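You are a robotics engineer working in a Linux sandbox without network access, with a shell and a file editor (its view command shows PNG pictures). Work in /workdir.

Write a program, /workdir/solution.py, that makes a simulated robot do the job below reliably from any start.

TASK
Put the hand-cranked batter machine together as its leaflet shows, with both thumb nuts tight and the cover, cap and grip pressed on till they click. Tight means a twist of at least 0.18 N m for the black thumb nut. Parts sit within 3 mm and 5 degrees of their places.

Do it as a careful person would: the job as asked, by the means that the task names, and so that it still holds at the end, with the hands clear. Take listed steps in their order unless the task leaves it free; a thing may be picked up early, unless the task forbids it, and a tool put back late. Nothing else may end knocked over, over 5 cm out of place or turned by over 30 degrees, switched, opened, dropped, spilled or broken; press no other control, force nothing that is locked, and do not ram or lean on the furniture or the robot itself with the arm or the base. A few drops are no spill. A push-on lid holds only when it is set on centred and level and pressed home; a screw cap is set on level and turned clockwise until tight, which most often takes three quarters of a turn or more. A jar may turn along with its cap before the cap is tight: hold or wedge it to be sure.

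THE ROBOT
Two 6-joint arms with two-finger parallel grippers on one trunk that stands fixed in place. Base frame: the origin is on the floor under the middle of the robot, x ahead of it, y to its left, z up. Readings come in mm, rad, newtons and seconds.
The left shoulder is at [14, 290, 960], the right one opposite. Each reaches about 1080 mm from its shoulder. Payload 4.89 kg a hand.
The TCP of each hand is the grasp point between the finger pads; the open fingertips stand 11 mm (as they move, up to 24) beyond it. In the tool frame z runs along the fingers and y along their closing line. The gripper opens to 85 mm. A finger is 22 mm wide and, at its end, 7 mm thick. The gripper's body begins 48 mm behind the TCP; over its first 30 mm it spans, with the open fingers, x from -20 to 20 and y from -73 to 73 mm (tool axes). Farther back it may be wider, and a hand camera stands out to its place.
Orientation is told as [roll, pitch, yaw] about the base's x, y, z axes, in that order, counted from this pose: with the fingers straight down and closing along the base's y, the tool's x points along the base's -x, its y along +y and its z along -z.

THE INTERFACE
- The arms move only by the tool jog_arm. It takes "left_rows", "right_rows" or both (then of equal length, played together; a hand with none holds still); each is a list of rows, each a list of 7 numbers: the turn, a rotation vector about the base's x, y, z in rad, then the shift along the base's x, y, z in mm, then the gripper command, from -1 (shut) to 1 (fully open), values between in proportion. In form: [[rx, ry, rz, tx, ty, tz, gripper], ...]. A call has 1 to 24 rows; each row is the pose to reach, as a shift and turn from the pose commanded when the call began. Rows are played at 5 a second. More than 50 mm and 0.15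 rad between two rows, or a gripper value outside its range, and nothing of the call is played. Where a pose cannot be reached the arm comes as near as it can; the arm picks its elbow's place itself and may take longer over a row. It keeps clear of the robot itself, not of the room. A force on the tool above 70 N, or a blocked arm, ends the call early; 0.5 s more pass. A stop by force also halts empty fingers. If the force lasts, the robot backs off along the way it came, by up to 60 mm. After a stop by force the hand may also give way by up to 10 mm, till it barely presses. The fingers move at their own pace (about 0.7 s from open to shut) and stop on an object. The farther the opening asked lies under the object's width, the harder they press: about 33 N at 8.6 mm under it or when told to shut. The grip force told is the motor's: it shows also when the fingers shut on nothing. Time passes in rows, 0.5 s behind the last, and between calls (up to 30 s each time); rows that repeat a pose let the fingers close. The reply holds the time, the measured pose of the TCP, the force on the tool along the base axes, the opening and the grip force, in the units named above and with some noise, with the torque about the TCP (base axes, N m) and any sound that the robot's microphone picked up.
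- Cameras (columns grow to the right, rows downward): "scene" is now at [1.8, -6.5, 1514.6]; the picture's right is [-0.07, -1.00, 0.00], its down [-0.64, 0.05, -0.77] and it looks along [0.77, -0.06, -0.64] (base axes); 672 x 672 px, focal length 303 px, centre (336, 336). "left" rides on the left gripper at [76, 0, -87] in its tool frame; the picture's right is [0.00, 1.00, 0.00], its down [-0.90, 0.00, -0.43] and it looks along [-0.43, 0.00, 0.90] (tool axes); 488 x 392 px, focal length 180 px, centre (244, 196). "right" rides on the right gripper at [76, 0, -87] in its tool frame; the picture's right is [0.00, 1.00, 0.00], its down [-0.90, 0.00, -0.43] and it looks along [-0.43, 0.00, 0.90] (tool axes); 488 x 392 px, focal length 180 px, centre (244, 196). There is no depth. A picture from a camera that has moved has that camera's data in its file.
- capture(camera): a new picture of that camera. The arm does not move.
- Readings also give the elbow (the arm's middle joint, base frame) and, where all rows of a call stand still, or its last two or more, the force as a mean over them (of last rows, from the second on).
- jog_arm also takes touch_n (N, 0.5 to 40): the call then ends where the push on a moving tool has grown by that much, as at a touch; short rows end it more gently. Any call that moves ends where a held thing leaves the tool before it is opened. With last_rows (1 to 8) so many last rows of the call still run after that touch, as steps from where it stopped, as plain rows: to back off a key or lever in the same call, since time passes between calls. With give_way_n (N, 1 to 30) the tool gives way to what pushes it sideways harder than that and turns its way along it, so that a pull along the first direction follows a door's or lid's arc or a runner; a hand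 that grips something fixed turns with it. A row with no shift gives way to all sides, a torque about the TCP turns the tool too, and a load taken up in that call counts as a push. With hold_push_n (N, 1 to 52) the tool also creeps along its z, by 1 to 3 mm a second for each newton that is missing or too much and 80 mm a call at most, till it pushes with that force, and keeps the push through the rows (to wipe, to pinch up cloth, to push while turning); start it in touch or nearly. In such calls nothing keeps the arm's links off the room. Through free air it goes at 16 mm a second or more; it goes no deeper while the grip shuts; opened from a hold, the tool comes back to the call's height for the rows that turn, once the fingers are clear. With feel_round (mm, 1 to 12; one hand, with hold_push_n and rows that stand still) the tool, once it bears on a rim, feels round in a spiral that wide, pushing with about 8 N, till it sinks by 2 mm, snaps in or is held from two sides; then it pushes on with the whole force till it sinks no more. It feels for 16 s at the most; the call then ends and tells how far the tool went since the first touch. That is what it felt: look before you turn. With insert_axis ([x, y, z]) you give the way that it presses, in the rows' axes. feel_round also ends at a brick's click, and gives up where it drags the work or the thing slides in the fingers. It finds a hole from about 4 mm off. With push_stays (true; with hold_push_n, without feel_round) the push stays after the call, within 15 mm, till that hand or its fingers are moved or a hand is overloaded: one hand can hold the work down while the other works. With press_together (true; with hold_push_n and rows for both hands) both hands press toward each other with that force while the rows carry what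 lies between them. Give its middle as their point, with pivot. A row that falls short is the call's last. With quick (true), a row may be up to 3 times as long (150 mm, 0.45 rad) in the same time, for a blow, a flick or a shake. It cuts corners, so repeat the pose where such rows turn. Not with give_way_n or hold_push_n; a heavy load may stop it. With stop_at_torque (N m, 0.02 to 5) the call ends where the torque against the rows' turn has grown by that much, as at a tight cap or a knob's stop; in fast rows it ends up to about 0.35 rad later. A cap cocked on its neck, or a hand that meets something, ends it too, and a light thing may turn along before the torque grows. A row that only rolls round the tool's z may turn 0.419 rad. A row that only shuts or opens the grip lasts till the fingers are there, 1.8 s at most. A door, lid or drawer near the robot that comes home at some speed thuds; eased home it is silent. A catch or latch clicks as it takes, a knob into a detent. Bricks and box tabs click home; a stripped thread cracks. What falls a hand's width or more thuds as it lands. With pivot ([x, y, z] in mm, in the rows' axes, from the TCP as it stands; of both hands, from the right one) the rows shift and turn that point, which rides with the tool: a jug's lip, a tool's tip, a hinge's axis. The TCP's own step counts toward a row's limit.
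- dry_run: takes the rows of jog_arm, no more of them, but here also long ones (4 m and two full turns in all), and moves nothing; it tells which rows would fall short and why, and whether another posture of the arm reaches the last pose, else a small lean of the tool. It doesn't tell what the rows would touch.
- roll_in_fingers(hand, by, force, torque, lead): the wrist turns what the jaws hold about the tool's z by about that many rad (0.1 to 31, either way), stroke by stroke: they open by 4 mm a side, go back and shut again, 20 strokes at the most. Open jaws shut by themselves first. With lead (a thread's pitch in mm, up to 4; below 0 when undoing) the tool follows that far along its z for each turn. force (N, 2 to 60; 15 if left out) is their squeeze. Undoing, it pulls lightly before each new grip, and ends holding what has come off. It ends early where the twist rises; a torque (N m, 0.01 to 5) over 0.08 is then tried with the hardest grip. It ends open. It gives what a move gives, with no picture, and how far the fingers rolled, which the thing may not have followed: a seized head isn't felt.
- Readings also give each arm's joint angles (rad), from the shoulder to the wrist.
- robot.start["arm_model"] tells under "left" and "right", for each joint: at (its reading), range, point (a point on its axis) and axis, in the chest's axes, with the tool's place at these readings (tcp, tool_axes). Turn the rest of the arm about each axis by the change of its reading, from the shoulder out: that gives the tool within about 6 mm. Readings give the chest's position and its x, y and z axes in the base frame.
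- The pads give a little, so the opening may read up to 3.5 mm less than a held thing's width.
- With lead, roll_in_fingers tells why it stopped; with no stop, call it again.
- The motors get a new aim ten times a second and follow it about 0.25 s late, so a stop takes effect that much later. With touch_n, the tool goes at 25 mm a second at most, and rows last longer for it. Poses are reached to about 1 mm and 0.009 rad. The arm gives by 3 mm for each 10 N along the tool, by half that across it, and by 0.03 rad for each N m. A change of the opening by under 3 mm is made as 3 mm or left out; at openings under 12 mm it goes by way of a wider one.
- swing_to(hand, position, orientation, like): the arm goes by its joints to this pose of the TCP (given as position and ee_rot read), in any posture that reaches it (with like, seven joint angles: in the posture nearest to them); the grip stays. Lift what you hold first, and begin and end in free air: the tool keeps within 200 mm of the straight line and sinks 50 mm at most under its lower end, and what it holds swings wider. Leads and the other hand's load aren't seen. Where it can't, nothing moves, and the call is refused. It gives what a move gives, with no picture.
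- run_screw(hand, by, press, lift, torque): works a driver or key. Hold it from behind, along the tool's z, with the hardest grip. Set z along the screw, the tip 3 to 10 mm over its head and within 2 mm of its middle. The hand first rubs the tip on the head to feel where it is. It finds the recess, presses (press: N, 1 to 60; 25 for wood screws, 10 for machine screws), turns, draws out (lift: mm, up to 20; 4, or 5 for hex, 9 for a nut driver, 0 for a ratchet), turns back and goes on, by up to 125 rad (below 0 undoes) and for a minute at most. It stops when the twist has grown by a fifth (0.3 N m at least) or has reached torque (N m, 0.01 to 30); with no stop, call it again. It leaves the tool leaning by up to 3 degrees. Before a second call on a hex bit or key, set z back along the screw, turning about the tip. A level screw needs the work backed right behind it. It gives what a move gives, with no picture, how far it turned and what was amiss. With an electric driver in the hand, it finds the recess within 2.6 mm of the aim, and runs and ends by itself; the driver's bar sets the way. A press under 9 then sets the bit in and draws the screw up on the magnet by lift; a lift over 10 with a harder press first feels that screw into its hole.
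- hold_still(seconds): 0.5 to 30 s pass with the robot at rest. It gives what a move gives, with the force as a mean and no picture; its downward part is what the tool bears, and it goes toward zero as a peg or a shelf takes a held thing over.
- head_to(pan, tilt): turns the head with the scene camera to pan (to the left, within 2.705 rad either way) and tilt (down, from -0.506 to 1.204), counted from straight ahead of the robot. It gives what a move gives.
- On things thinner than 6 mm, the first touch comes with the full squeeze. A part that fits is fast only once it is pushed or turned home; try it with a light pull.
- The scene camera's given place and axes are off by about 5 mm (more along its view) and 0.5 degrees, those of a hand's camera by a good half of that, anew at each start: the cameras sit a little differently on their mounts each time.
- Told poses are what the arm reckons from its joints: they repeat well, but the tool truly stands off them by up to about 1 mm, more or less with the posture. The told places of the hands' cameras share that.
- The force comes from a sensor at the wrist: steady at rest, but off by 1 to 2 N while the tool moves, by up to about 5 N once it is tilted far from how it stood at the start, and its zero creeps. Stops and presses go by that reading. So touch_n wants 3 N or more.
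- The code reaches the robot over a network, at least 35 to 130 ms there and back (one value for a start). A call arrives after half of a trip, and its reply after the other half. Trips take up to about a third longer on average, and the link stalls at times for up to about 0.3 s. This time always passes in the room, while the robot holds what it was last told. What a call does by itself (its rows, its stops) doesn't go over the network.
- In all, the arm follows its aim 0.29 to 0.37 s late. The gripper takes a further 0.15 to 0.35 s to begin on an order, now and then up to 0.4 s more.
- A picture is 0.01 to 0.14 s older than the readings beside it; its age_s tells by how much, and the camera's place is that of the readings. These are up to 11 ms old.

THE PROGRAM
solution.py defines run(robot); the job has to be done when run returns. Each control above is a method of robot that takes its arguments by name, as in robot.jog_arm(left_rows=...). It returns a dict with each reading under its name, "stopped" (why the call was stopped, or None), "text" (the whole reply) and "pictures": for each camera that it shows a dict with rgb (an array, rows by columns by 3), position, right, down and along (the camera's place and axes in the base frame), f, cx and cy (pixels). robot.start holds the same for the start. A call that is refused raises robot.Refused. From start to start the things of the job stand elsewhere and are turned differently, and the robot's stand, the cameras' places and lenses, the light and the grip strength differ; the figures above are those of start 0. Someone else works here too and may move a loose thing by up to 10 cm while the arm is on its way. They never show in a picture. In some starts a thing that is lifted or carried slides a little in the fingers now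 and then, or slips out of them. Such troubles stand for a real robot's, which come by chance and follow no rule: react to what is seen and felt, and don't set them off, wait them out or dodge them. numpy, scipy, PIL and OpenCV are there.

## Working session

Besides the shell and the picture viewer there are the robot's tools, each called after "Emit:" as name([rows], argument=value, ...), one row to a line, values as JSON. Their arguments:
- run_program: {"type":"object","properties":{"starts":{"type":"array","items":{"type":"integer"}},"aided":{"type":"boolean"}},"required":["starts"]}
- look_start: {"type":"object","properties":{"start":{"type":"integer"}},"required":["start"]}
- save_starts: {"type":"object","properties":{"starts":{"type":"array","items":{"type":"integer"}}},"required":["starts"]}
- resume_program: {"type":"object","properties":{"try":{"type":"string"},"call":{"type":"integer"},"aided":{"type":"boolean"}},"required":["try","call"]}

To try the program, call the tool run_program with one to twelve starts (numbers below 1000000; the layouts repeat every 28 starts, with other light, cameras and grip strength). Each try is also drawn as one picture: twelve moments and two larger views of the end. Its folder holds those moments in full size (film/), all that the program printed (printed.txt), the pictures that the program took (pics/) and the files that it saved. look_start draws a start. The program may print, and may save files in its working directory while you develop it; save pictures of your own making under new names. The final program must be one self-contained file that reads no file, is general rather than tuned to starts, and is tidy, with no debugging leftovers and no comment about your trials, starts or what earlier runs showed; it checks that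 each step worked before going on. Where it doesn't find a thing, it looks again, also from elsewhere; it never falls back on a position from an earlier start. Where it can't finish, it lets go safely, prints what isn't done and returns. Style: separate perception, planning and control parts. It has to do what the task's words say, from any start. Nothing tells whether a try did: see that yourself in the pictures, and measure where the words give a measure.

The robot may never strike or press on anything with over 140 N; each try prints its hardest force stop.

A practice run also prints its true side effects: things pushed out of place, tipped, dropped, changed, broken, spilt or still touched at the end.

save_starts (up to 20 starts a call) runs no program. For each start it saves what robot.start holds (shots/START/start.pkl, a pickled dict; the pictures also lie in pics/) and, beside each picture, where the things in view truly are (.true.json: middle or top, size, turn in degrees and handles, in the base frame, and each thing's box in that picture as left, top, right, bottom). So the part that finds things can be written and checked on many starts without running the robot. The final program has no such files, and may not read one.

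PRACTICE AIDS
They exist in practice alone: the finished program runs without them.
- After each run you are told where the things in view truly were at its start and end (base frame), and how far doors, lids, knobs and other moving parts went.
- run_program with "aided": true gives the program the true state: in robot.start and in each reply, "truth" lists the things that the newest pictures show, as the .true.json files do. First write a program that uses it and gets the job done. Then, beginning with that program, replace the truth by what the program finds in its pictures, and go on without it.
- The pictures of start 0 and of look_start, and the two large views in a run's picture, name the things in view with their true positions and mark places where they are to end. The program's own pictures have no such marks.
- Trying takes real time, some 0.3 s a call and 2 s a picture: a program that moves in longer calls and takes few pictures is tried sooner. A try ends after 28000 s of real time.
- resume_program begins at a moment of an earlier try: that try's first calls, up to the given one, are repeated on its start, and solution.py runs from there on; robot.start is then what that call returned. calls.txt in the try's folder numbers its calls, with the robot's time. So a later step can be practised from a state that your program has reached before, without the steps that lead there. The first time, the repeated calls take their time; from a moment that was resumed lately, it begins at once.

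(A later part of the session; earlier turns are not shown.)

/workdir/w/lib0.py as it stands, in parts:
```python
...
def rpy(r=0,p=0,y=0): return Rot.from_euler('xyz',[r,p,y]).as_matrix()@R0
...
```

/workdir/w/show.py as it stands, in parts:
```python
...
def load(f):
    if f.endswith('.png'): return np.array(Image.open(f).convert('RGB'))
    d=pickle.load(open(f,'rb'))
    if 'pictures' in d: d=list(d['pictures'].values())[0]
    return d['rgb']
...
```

View /workdir/w/a.png

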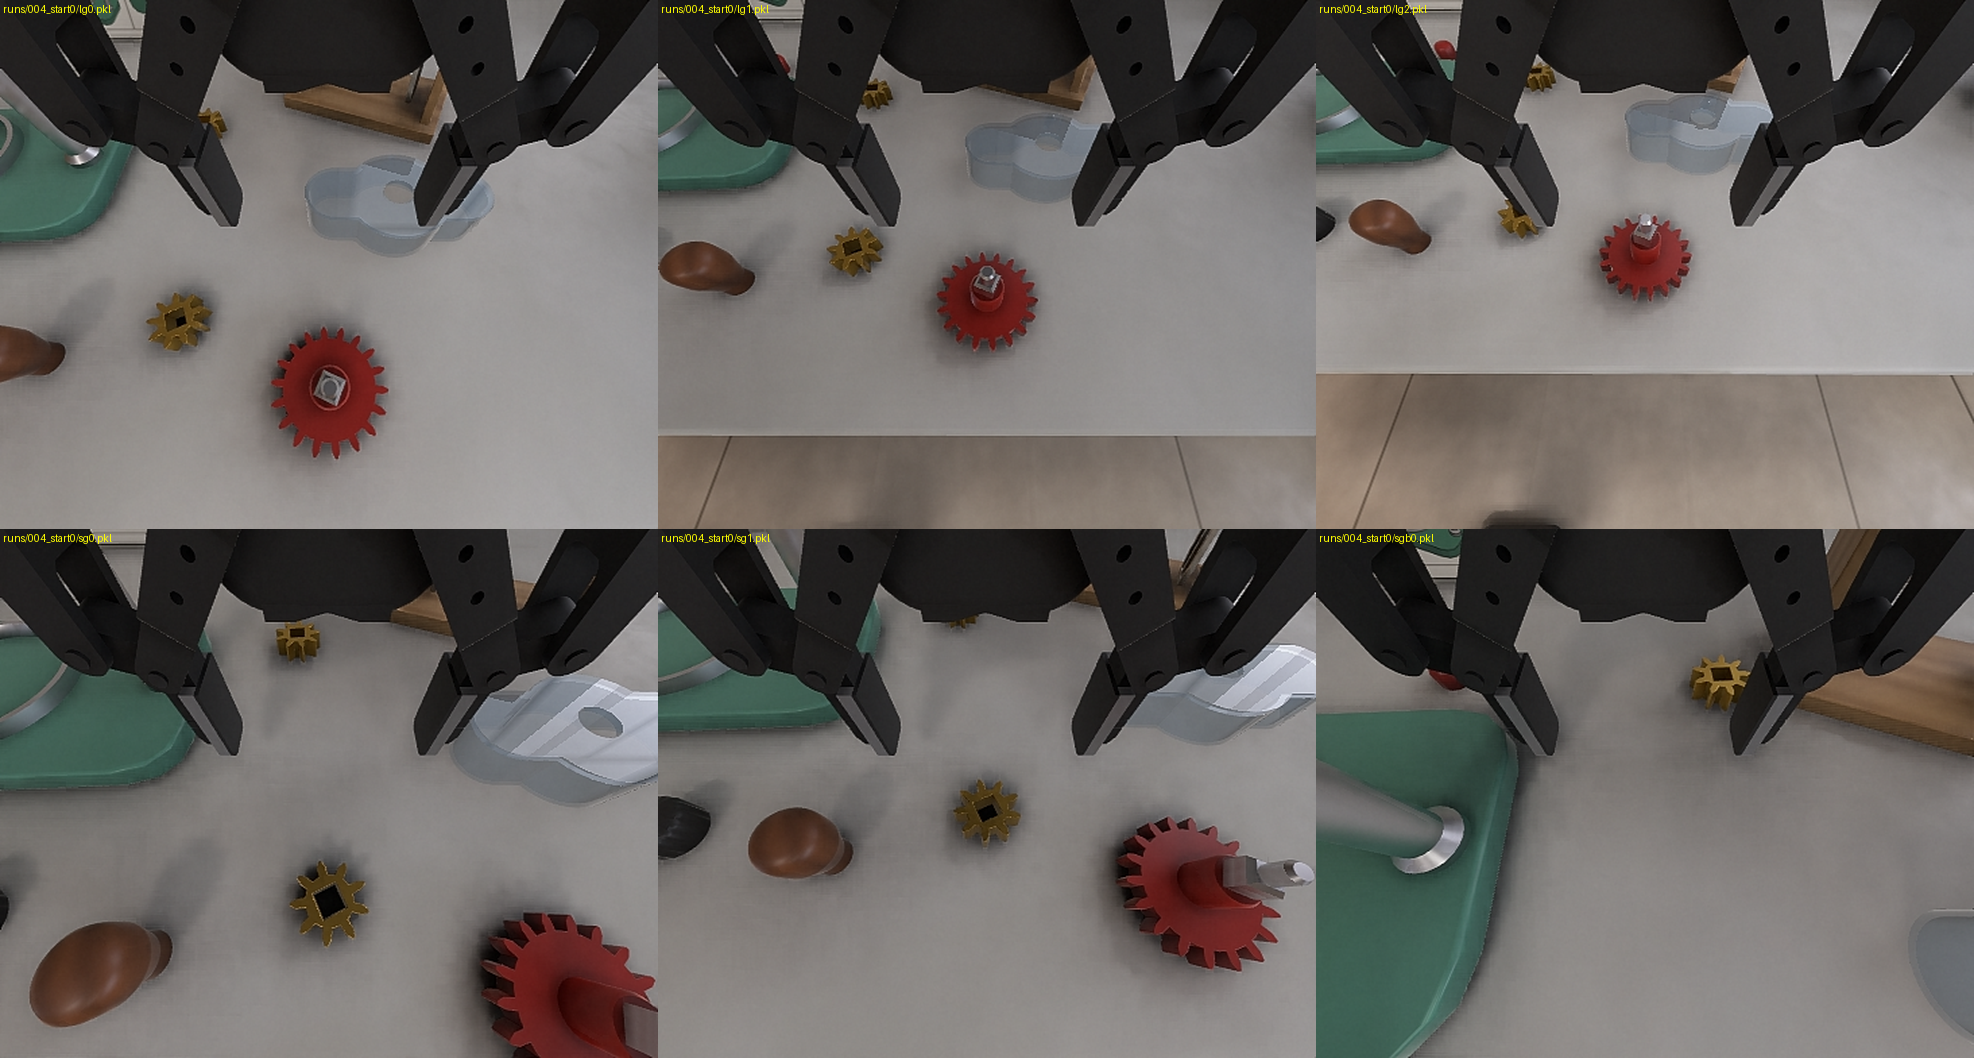

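View /workdir/w/b.png

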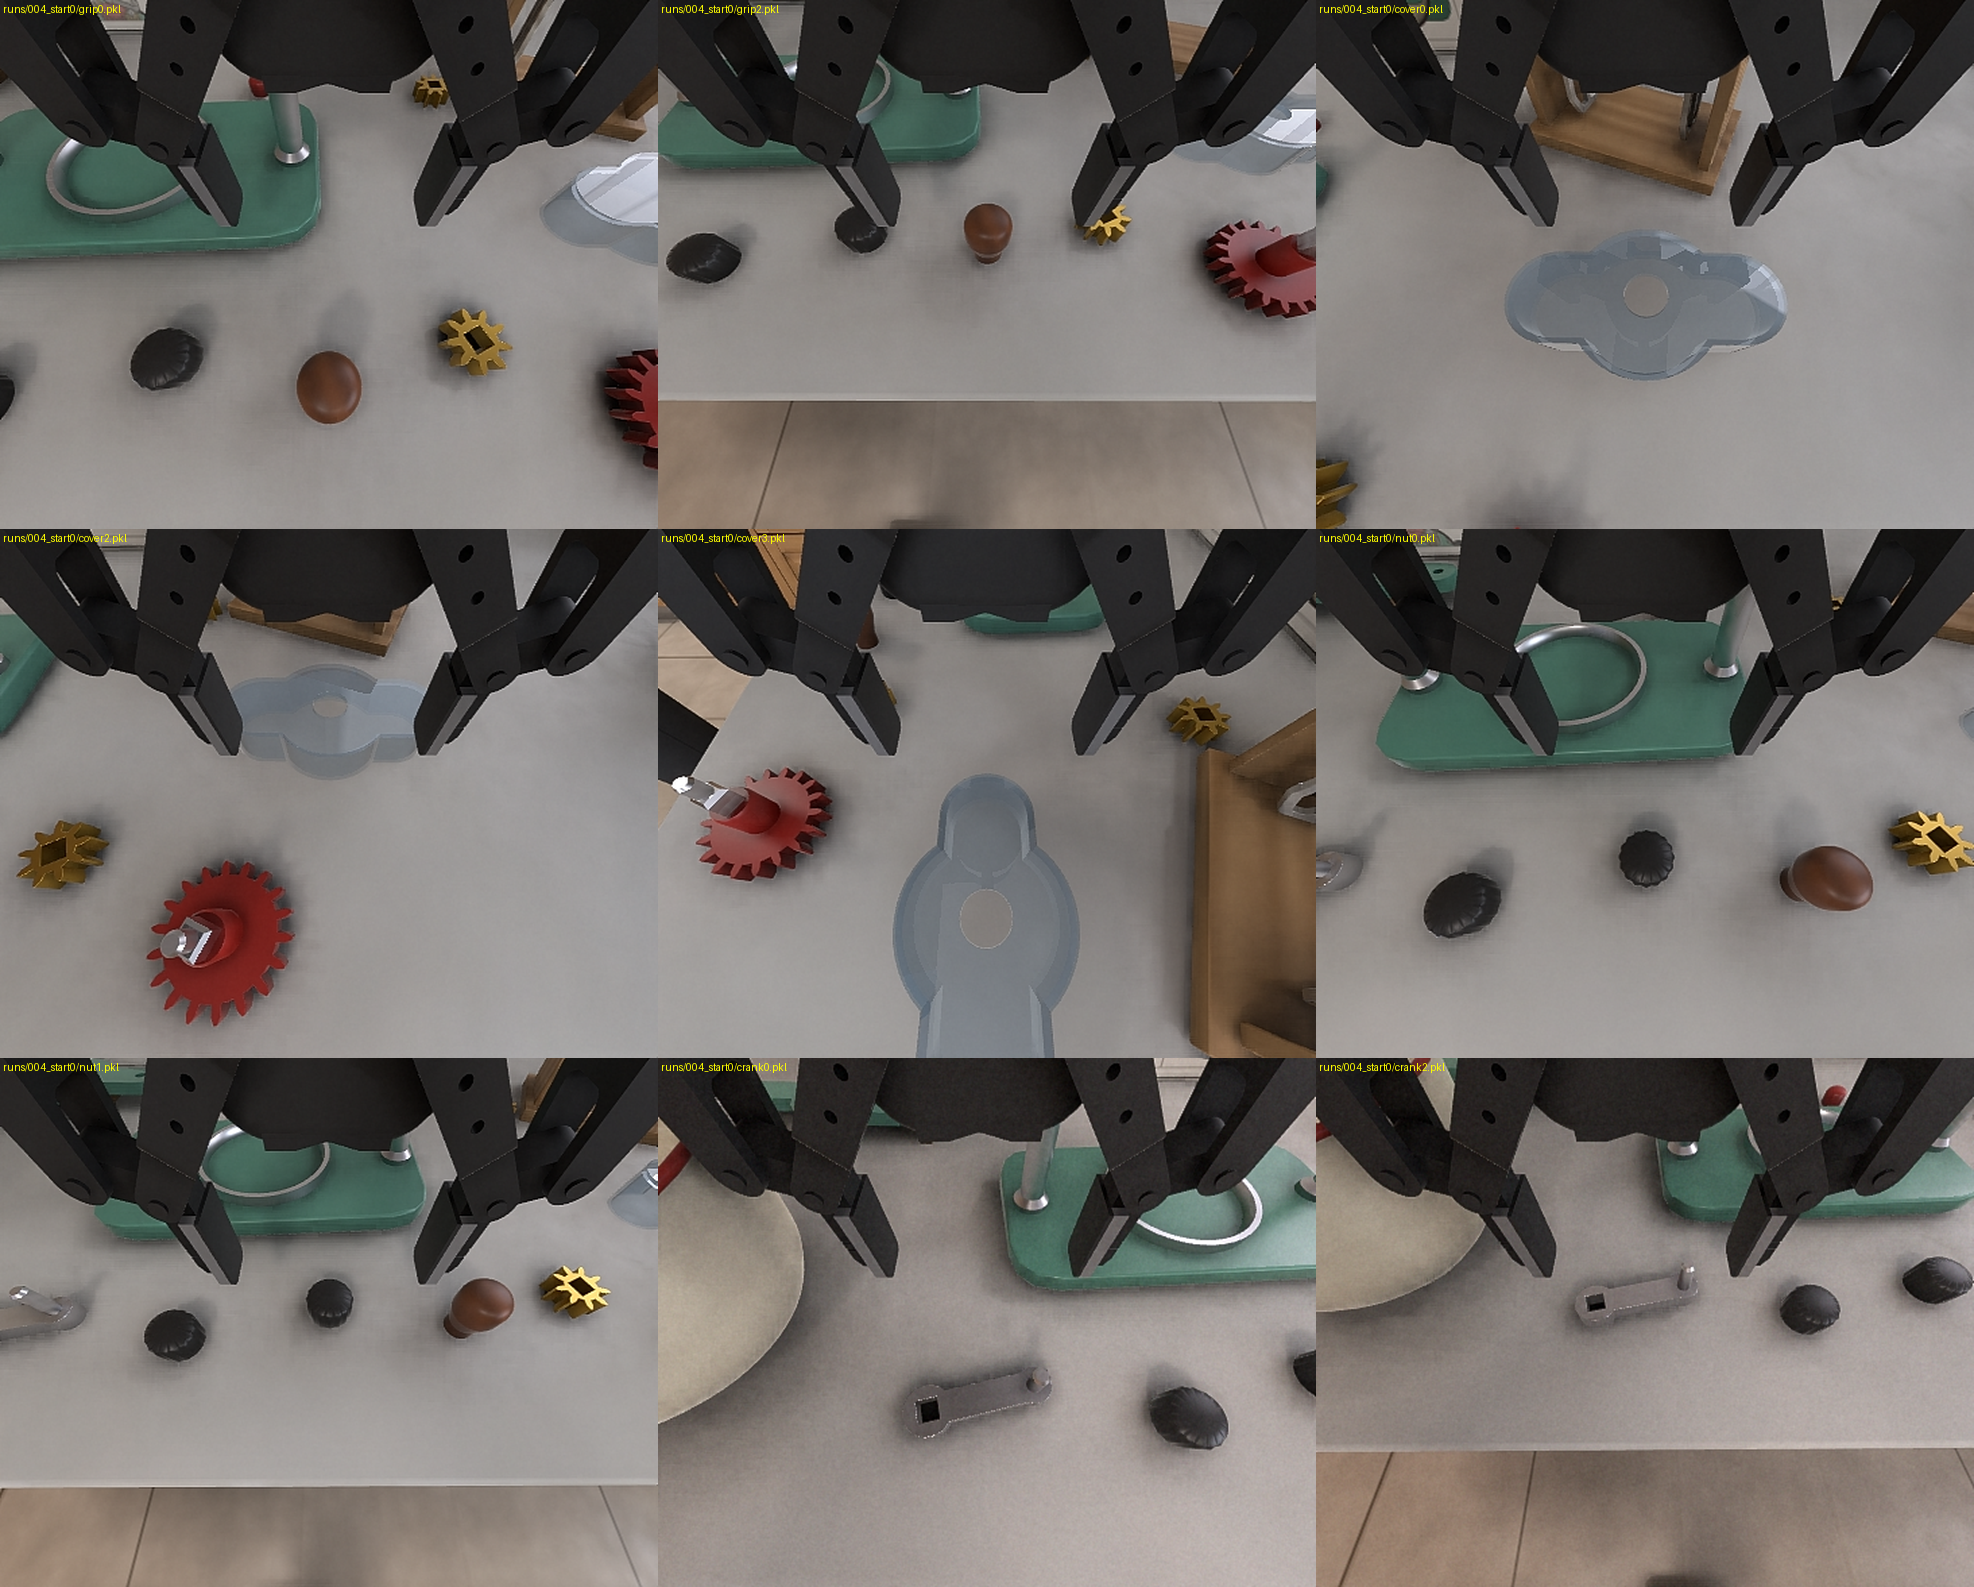

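View /workdir/w/c.png

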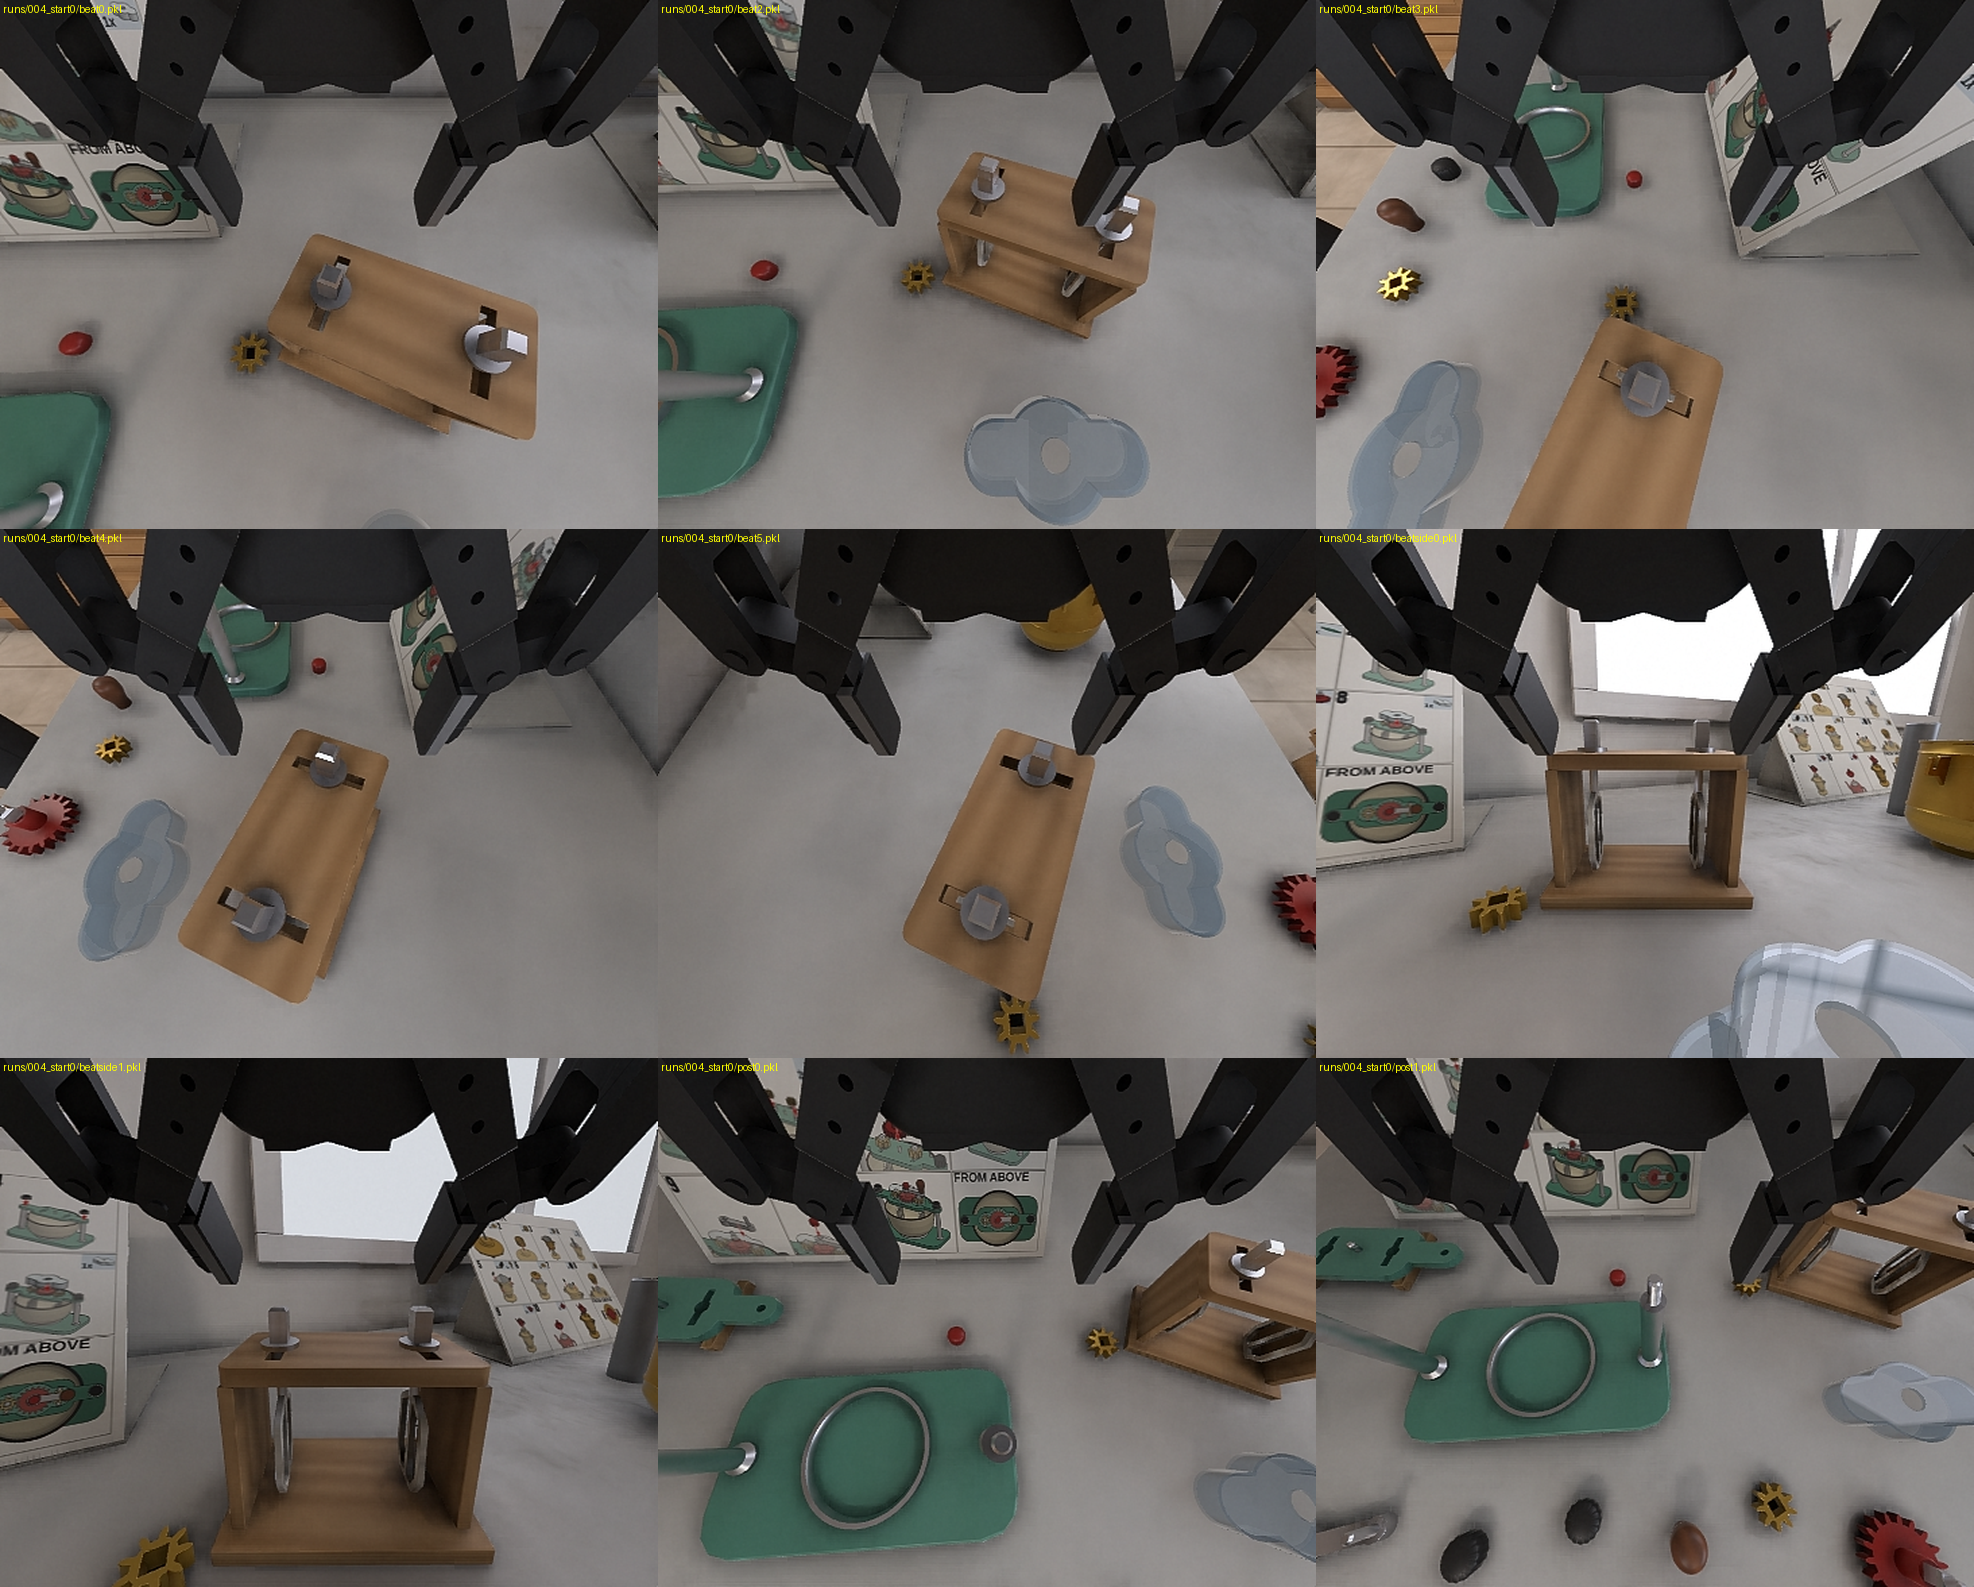

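View /workdir/w/d.png

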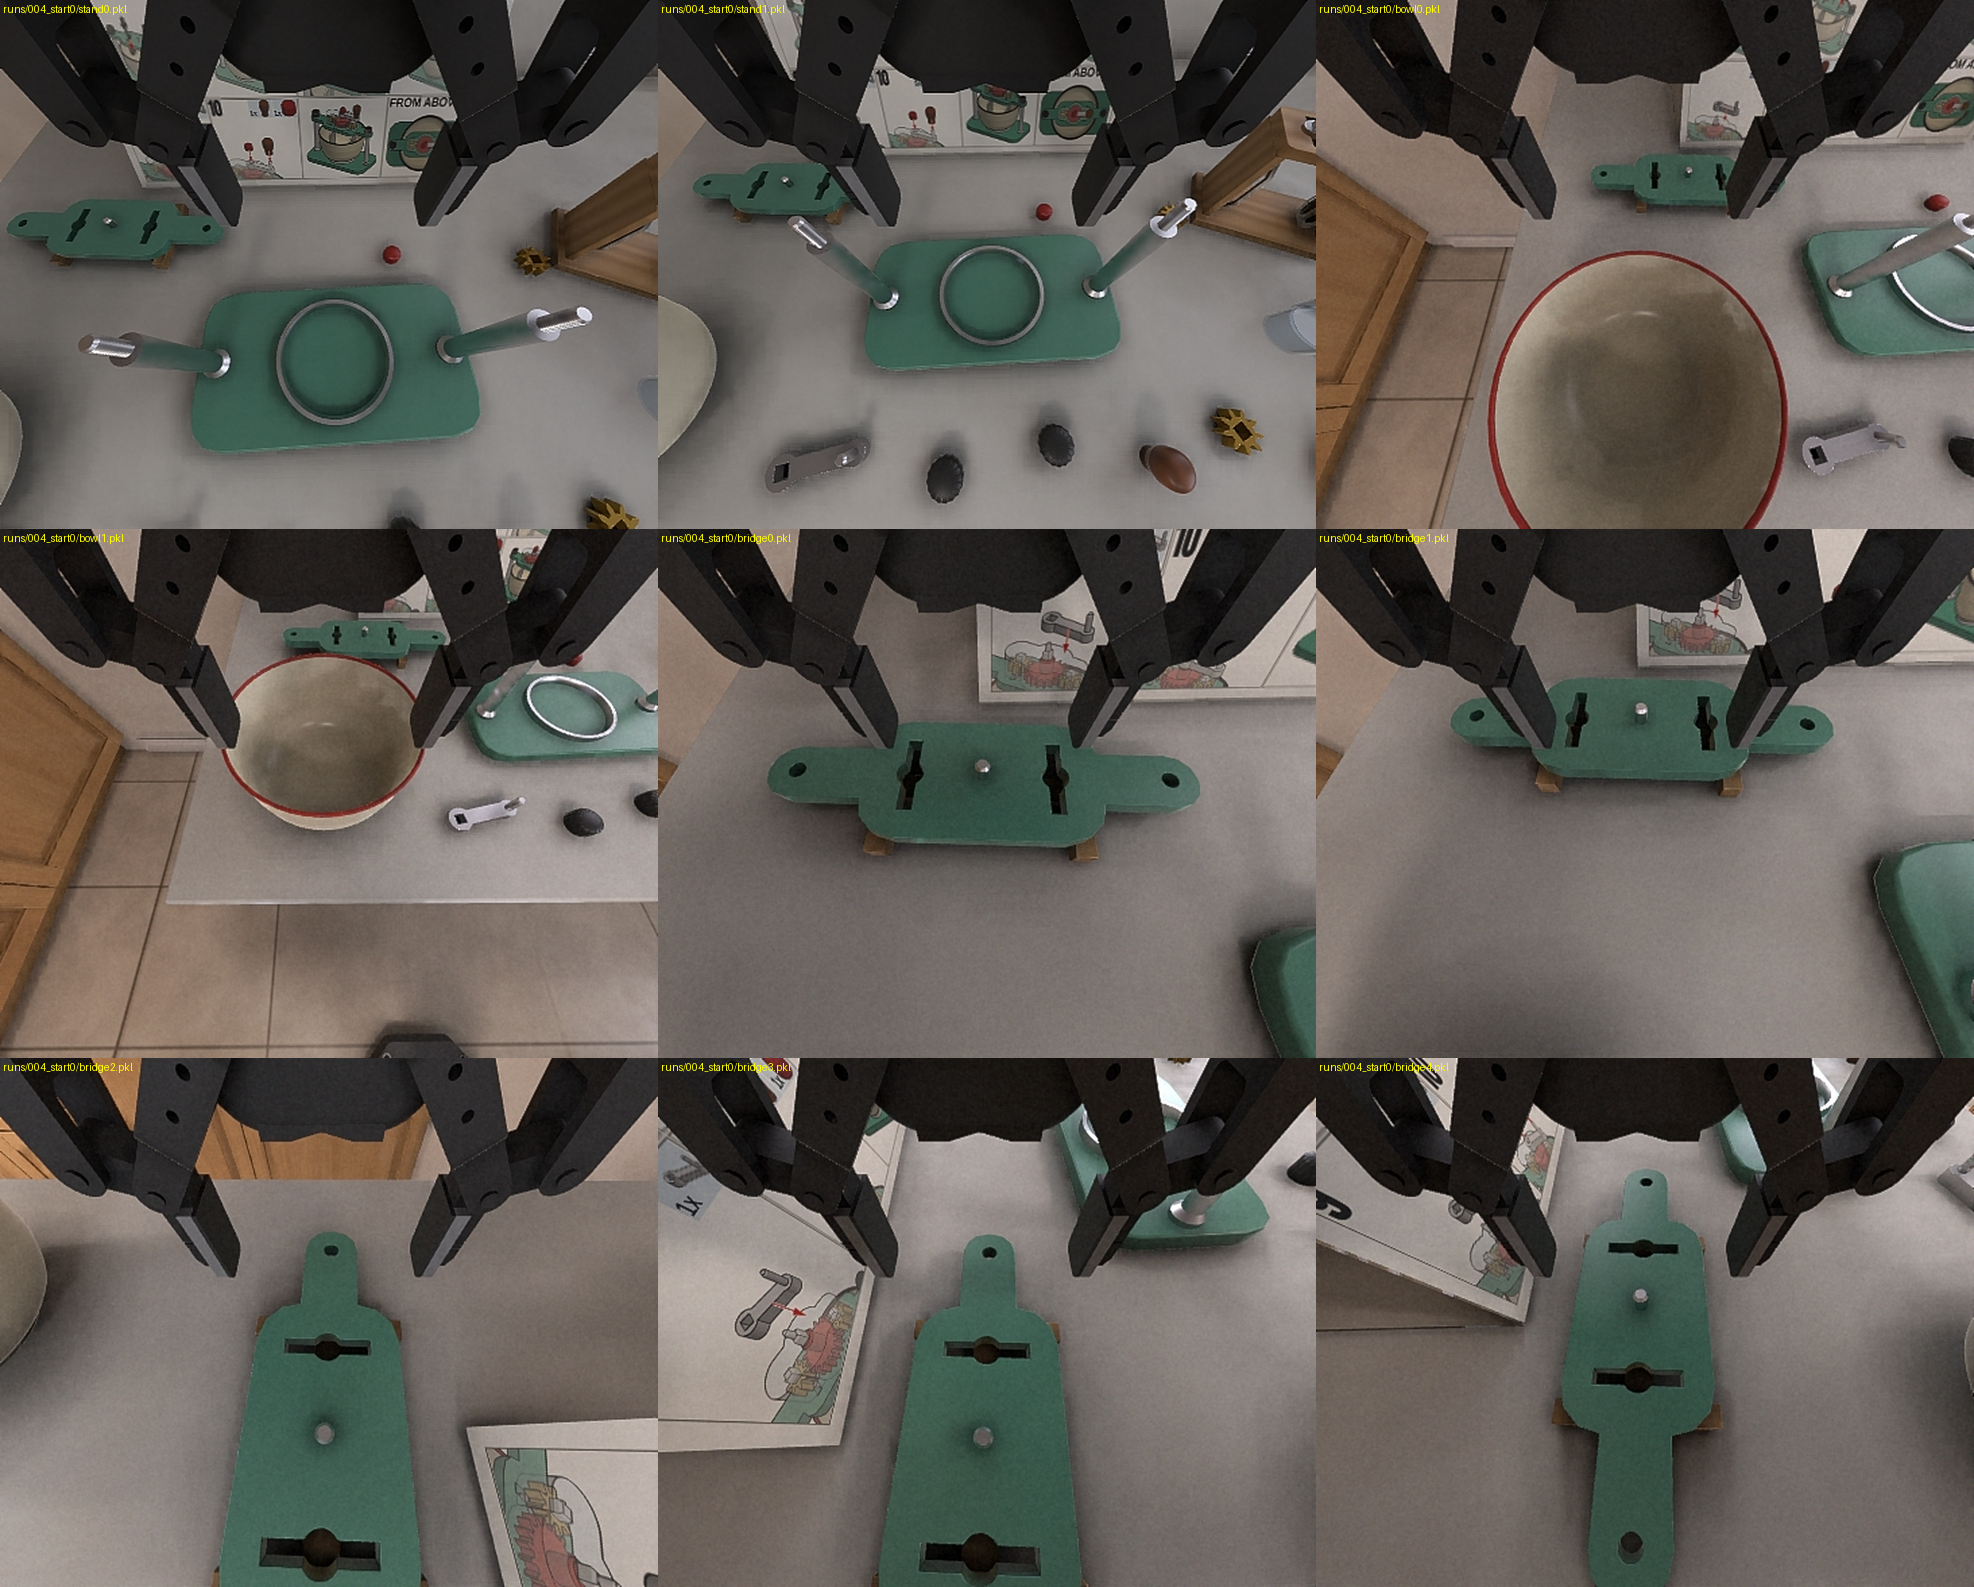

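```bash
cd /workdir; cat > w/vt.py <<'EOF'
import pickle,numpy as np,cv2,json
from PIL import Image,ImageDraw
from scipy.spatial.transform import Rotation as Rot
def ld(f):
    d=pickle.load(open(f,'rb'))
    return list(d['pictures'].values())[0] if 'pictures' in d else d
def proj(c,P):
    d=np.asarray(P)-c['position'];z=d@c['along'];return np.stack([d@c['right']/z*c['f']+c['cx'],d@c['down']/z*c['f']+c['cy']],-1)
def zoom(rgb,box,s,gamma=1,step=10):
    x0,y0,x1,y1=box
    a=(255*(rgb/255.)**gamma).astype('u1')
    im=Image.fromarray(a).crop(box).resize(((x1-x0)*s,(y1-y0)*s),Image.BICUBIC); d=ImageDraw.Draw(im)
    for x in range(-(-x0//step)*step,x1,step):
        d.text(((x-x0+.5)*s-8,0),str(x),fill=(255,255,0))
        for y in range(-(-y0//step)*step,y1,step):
            X,Y=(x-x0+.5)*s,(y-y0+.5)*s; d.rectangle([X-1,Y-1,X,Y],fill=(255,0,0))
    for y in range(-(-y0//step)*step,y1,step): d.text((0,(y-y0+.5)*s-5),str(y),fill=(255,255,0))
    return im
EOF
cat > w/t3.py <<'EOF'
import sys; sys.path.insert(0,'w')
from vt import *
from lib0 import rpy
c=ld('runs/004_start0/lf02.pkl')
zoom(c['rgb'],(0,200,488,392),4,.55,20).save('w/a.png')
for s in range(6):
    d=pickle.load(open(f'shots/{s}/start.pkl','rb'))
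    for h in('left','right'):
        R=rpy(*d[h+'_ee_rot']);c=d['pictures'][h]
        print(s,h,np.round(R.T@(c['position']-d[h+'_position']),1),R.T@c['right'],R.T@c['along'],d[h+'_ee_rot'],d['arm_model'][h]['tool_axes'])
EOF
python3 w/t3.py
```

```text
0 left [ 76.1   0.3 -86.2] [5.0e-04 1.0e+00 2.1e-03] [-0.4299 -0.0017  0.9029] [0.0, 0.0, 0.0] [[-1.0, -0.0003, 0.0006], [-0.0003, 1.0, -0.0001], [-0.0006, -0.0001, -1.0]]
0 right [ 75.8   0.1 -86.2] [1.0e-04 1.0e+00 1.8e-03] [-0.4296 -0.0016  0.903 ] [0.0, 0.0, 0.0] [[-1.0, 0.0, 0.0007], [0.0, 1.0, 0.0002], [-0.0007, 0.0002, -1.0]]
1 left [ 76.7   0.2 -86.3] [ 4.04001064e-04  1.00000320e+00 -8.09068252e-07] [-4.29899274e-01  1.69129701e-04  9.02863071e-01] [-0.002, -0.002, -0.002] [[-1.0, 0.0016, -0.0017], [0.0016, 1.0, -0.0014], [0.0017, -0.0014, -1.0]]
1 right [ 77.    0.  -85.5] [-5.e-04  1.e+00  5.e-04] [-4.303e-01 -7.000e-04  9.027e-01] [0.0, 0.0, 0.0] [[-1.0, 0.0003, -0.0002], [0.0003, 1.0, 0.0003], [0.0002, 0.0003, -1.0]]
2 left [ 76.4  -0.4 -86.3] [-1.7e-03  1.0e+00  7.0e-04] [-0.4303 -0.0014  0.9027] [0.0, 0.0, 0.0] [[-1.0, -0.0003, 0.0006], [-0.0003, 1.0, 0.0001], [-0.0006, 0.0001, -1.0]]
2 right [ 75.9  -0.6 -85.6] [-1.3e-03  1.0e+00  6.0e-04] [-0.4311 -0.0011  0.9023] [0.0, 0.0, 0.0] [[-1.0, -0.0006, 0.0], [-0.0006, 1.0, 0.0], [0.0, 0.0, -1.0]]
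3 left [ 76.2  -0.4 -86.2] [8.e-04 1.e+00 1.e-04] [-4.300e-01  3.000e-04  9.029e-01] [0.0, 0.0, 0.0] [[-1.0, 0.0, -0.0001], [0.0, 1.0, -0.0001], [0.0001, -0.0001, -1.0]]
3 right [ 76.1  -0.2 -85.9] [ 9.00000000e-04  9.99999400e-01 -1.30000007e-03] [-0.4306      0.0016052   0.90259859] [-0.002, 0.0, 0.0] [[-1.0, -0.0001, -0.0007], [-0.0001, 1.0, -0.0009], [0.0007, -0.0009, -1.0]]
4 left [ 76.1   0.1 -86.6] [ 7.e-04  1.e+00 -1.e-04] [-4.316e-01  4.000e-04  9.021e-01] [0.0, 0.0, 0.0] [[-1.0, -0.0005, -0.0007], [-0.0005, 1.0, 0.0], [0.0007, 0.0, -1.0]]
4 right [ 76.3   0.5 -86.1] [ 6.e-04  1.e+00 -2.e-04] [-4.304e-01  4.000e-04  9.026e-01] [0.0, 0.0, 0.0] [[-1.0, -0.0002, 0.0005], [-0.0002, 1.0, 0.0005], [-0.0005, 0.0005, -1.0]]
5 left [ 76.3   0.3 -86. ] [-2.02799598e-04  1.00000000e+00  1.39959720e-03] [-0.43040614 -0.0013      0.90264099] [0.0, 0.002, 0.0] [[-1.0, -0.0004, 0.0009], [-0.0004, 1.0, 0.0], [-0.0009, 0.0, -1.0]]
5 right [ 76.1   0.3 -86. ] [-9.30000880e-05  1.00000540e+00  1.50018653e-03] [-0.42909132 -0.00142437  0.90326464] [-0.002, -0.002, 0.001] [[-1.0, -0.0016, -0.0013], [-0.0016, 1.0, -0.0019], [0.0013, -0.0019, -1.0]]
```

View /workdir/w/a.png

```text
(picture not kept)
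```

Emit:
save_starts(starts=[28,29,30,31,32,33,34,35,36,37,38,39,40,41,42,43,44,45,46,47])

```text
shots/28: start.pkl, pics/000_scene.true.json, pics/000_right.true.json, pics/000_left.true.json
shots/29: start.pkl, pics/000_scene.true.json, pics/000_right.true.json, pics/000_left.true.json
shots/30: start.pkl, pics/000_scene.true.json, pics/000_right.true.json, pics/000_left.true.json
shots/31: start.pkl, pics/000_scene.true.json, pics/000_right.true.json, pics/000_left.true.json
shots/32: start.pkl, pics/000_scene.true.json, pics/000_right.true.json, pics/000_left.true.json
shots/33: start.pkl, pics/000_scene.true.json, pics/000_right.true.json, pics/000_left.true.json
shots/34: start.pkl, pics/000_scene.true.json, pics/000_right.true.json, pics/000_left.true.json
shots/35: start.pkl, pics/000_scene.true.json, pics/000_right.true.json, pics/000_left.true.json
shots/36: start.pkl, pics/000_scene.true.json, pics/000_right.true.json, pics/000_left.true.json
shots/37: start.pkl, pics/000_scene.true.json, pics/000_right.true.json, pics/000_left.true.json
shots/38: start.pkl, pics/000_scene.true.json, pics/000_right.true.json, pics/000_left.true.json
shots/39: start.pkl, pics/000_scene.true.json, pics/000_right.true.json, pics/000_left.true.json
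shots/40: start.pkl, pics/000_scene.true.json, pics/000_right.true.json, pics/000_left.true.json
shots/41: start.pkl, pics/000_scene.true.json, pics/000_right.true.json, pics/000_left.true.json
shots/42: start.pkl, pics/000_scene.true.json, pics/000_right.true.json, pics/000_left.true.json
shots/43: start.pkl, pics/000_scene.true.json, pics/000_right.true.json, pics/000_left.true.json
shots/44: start.pkl, pics/000_scene.true.json, pics/000_right.true.json, pics/000_left.true.json
shots/45: start.pkl, pics/000_scene.true.json, pics/000_right.true.json, pics/000_left.true.json
shots/46: start.pkl, pics/000_scene.true.json, pics/000_right.true.json, pics/000_left.true.json
shots/47: start.pkl, pics/000_scene.true.json, pics/000_right.true.json, pics/000_left.true.json
```

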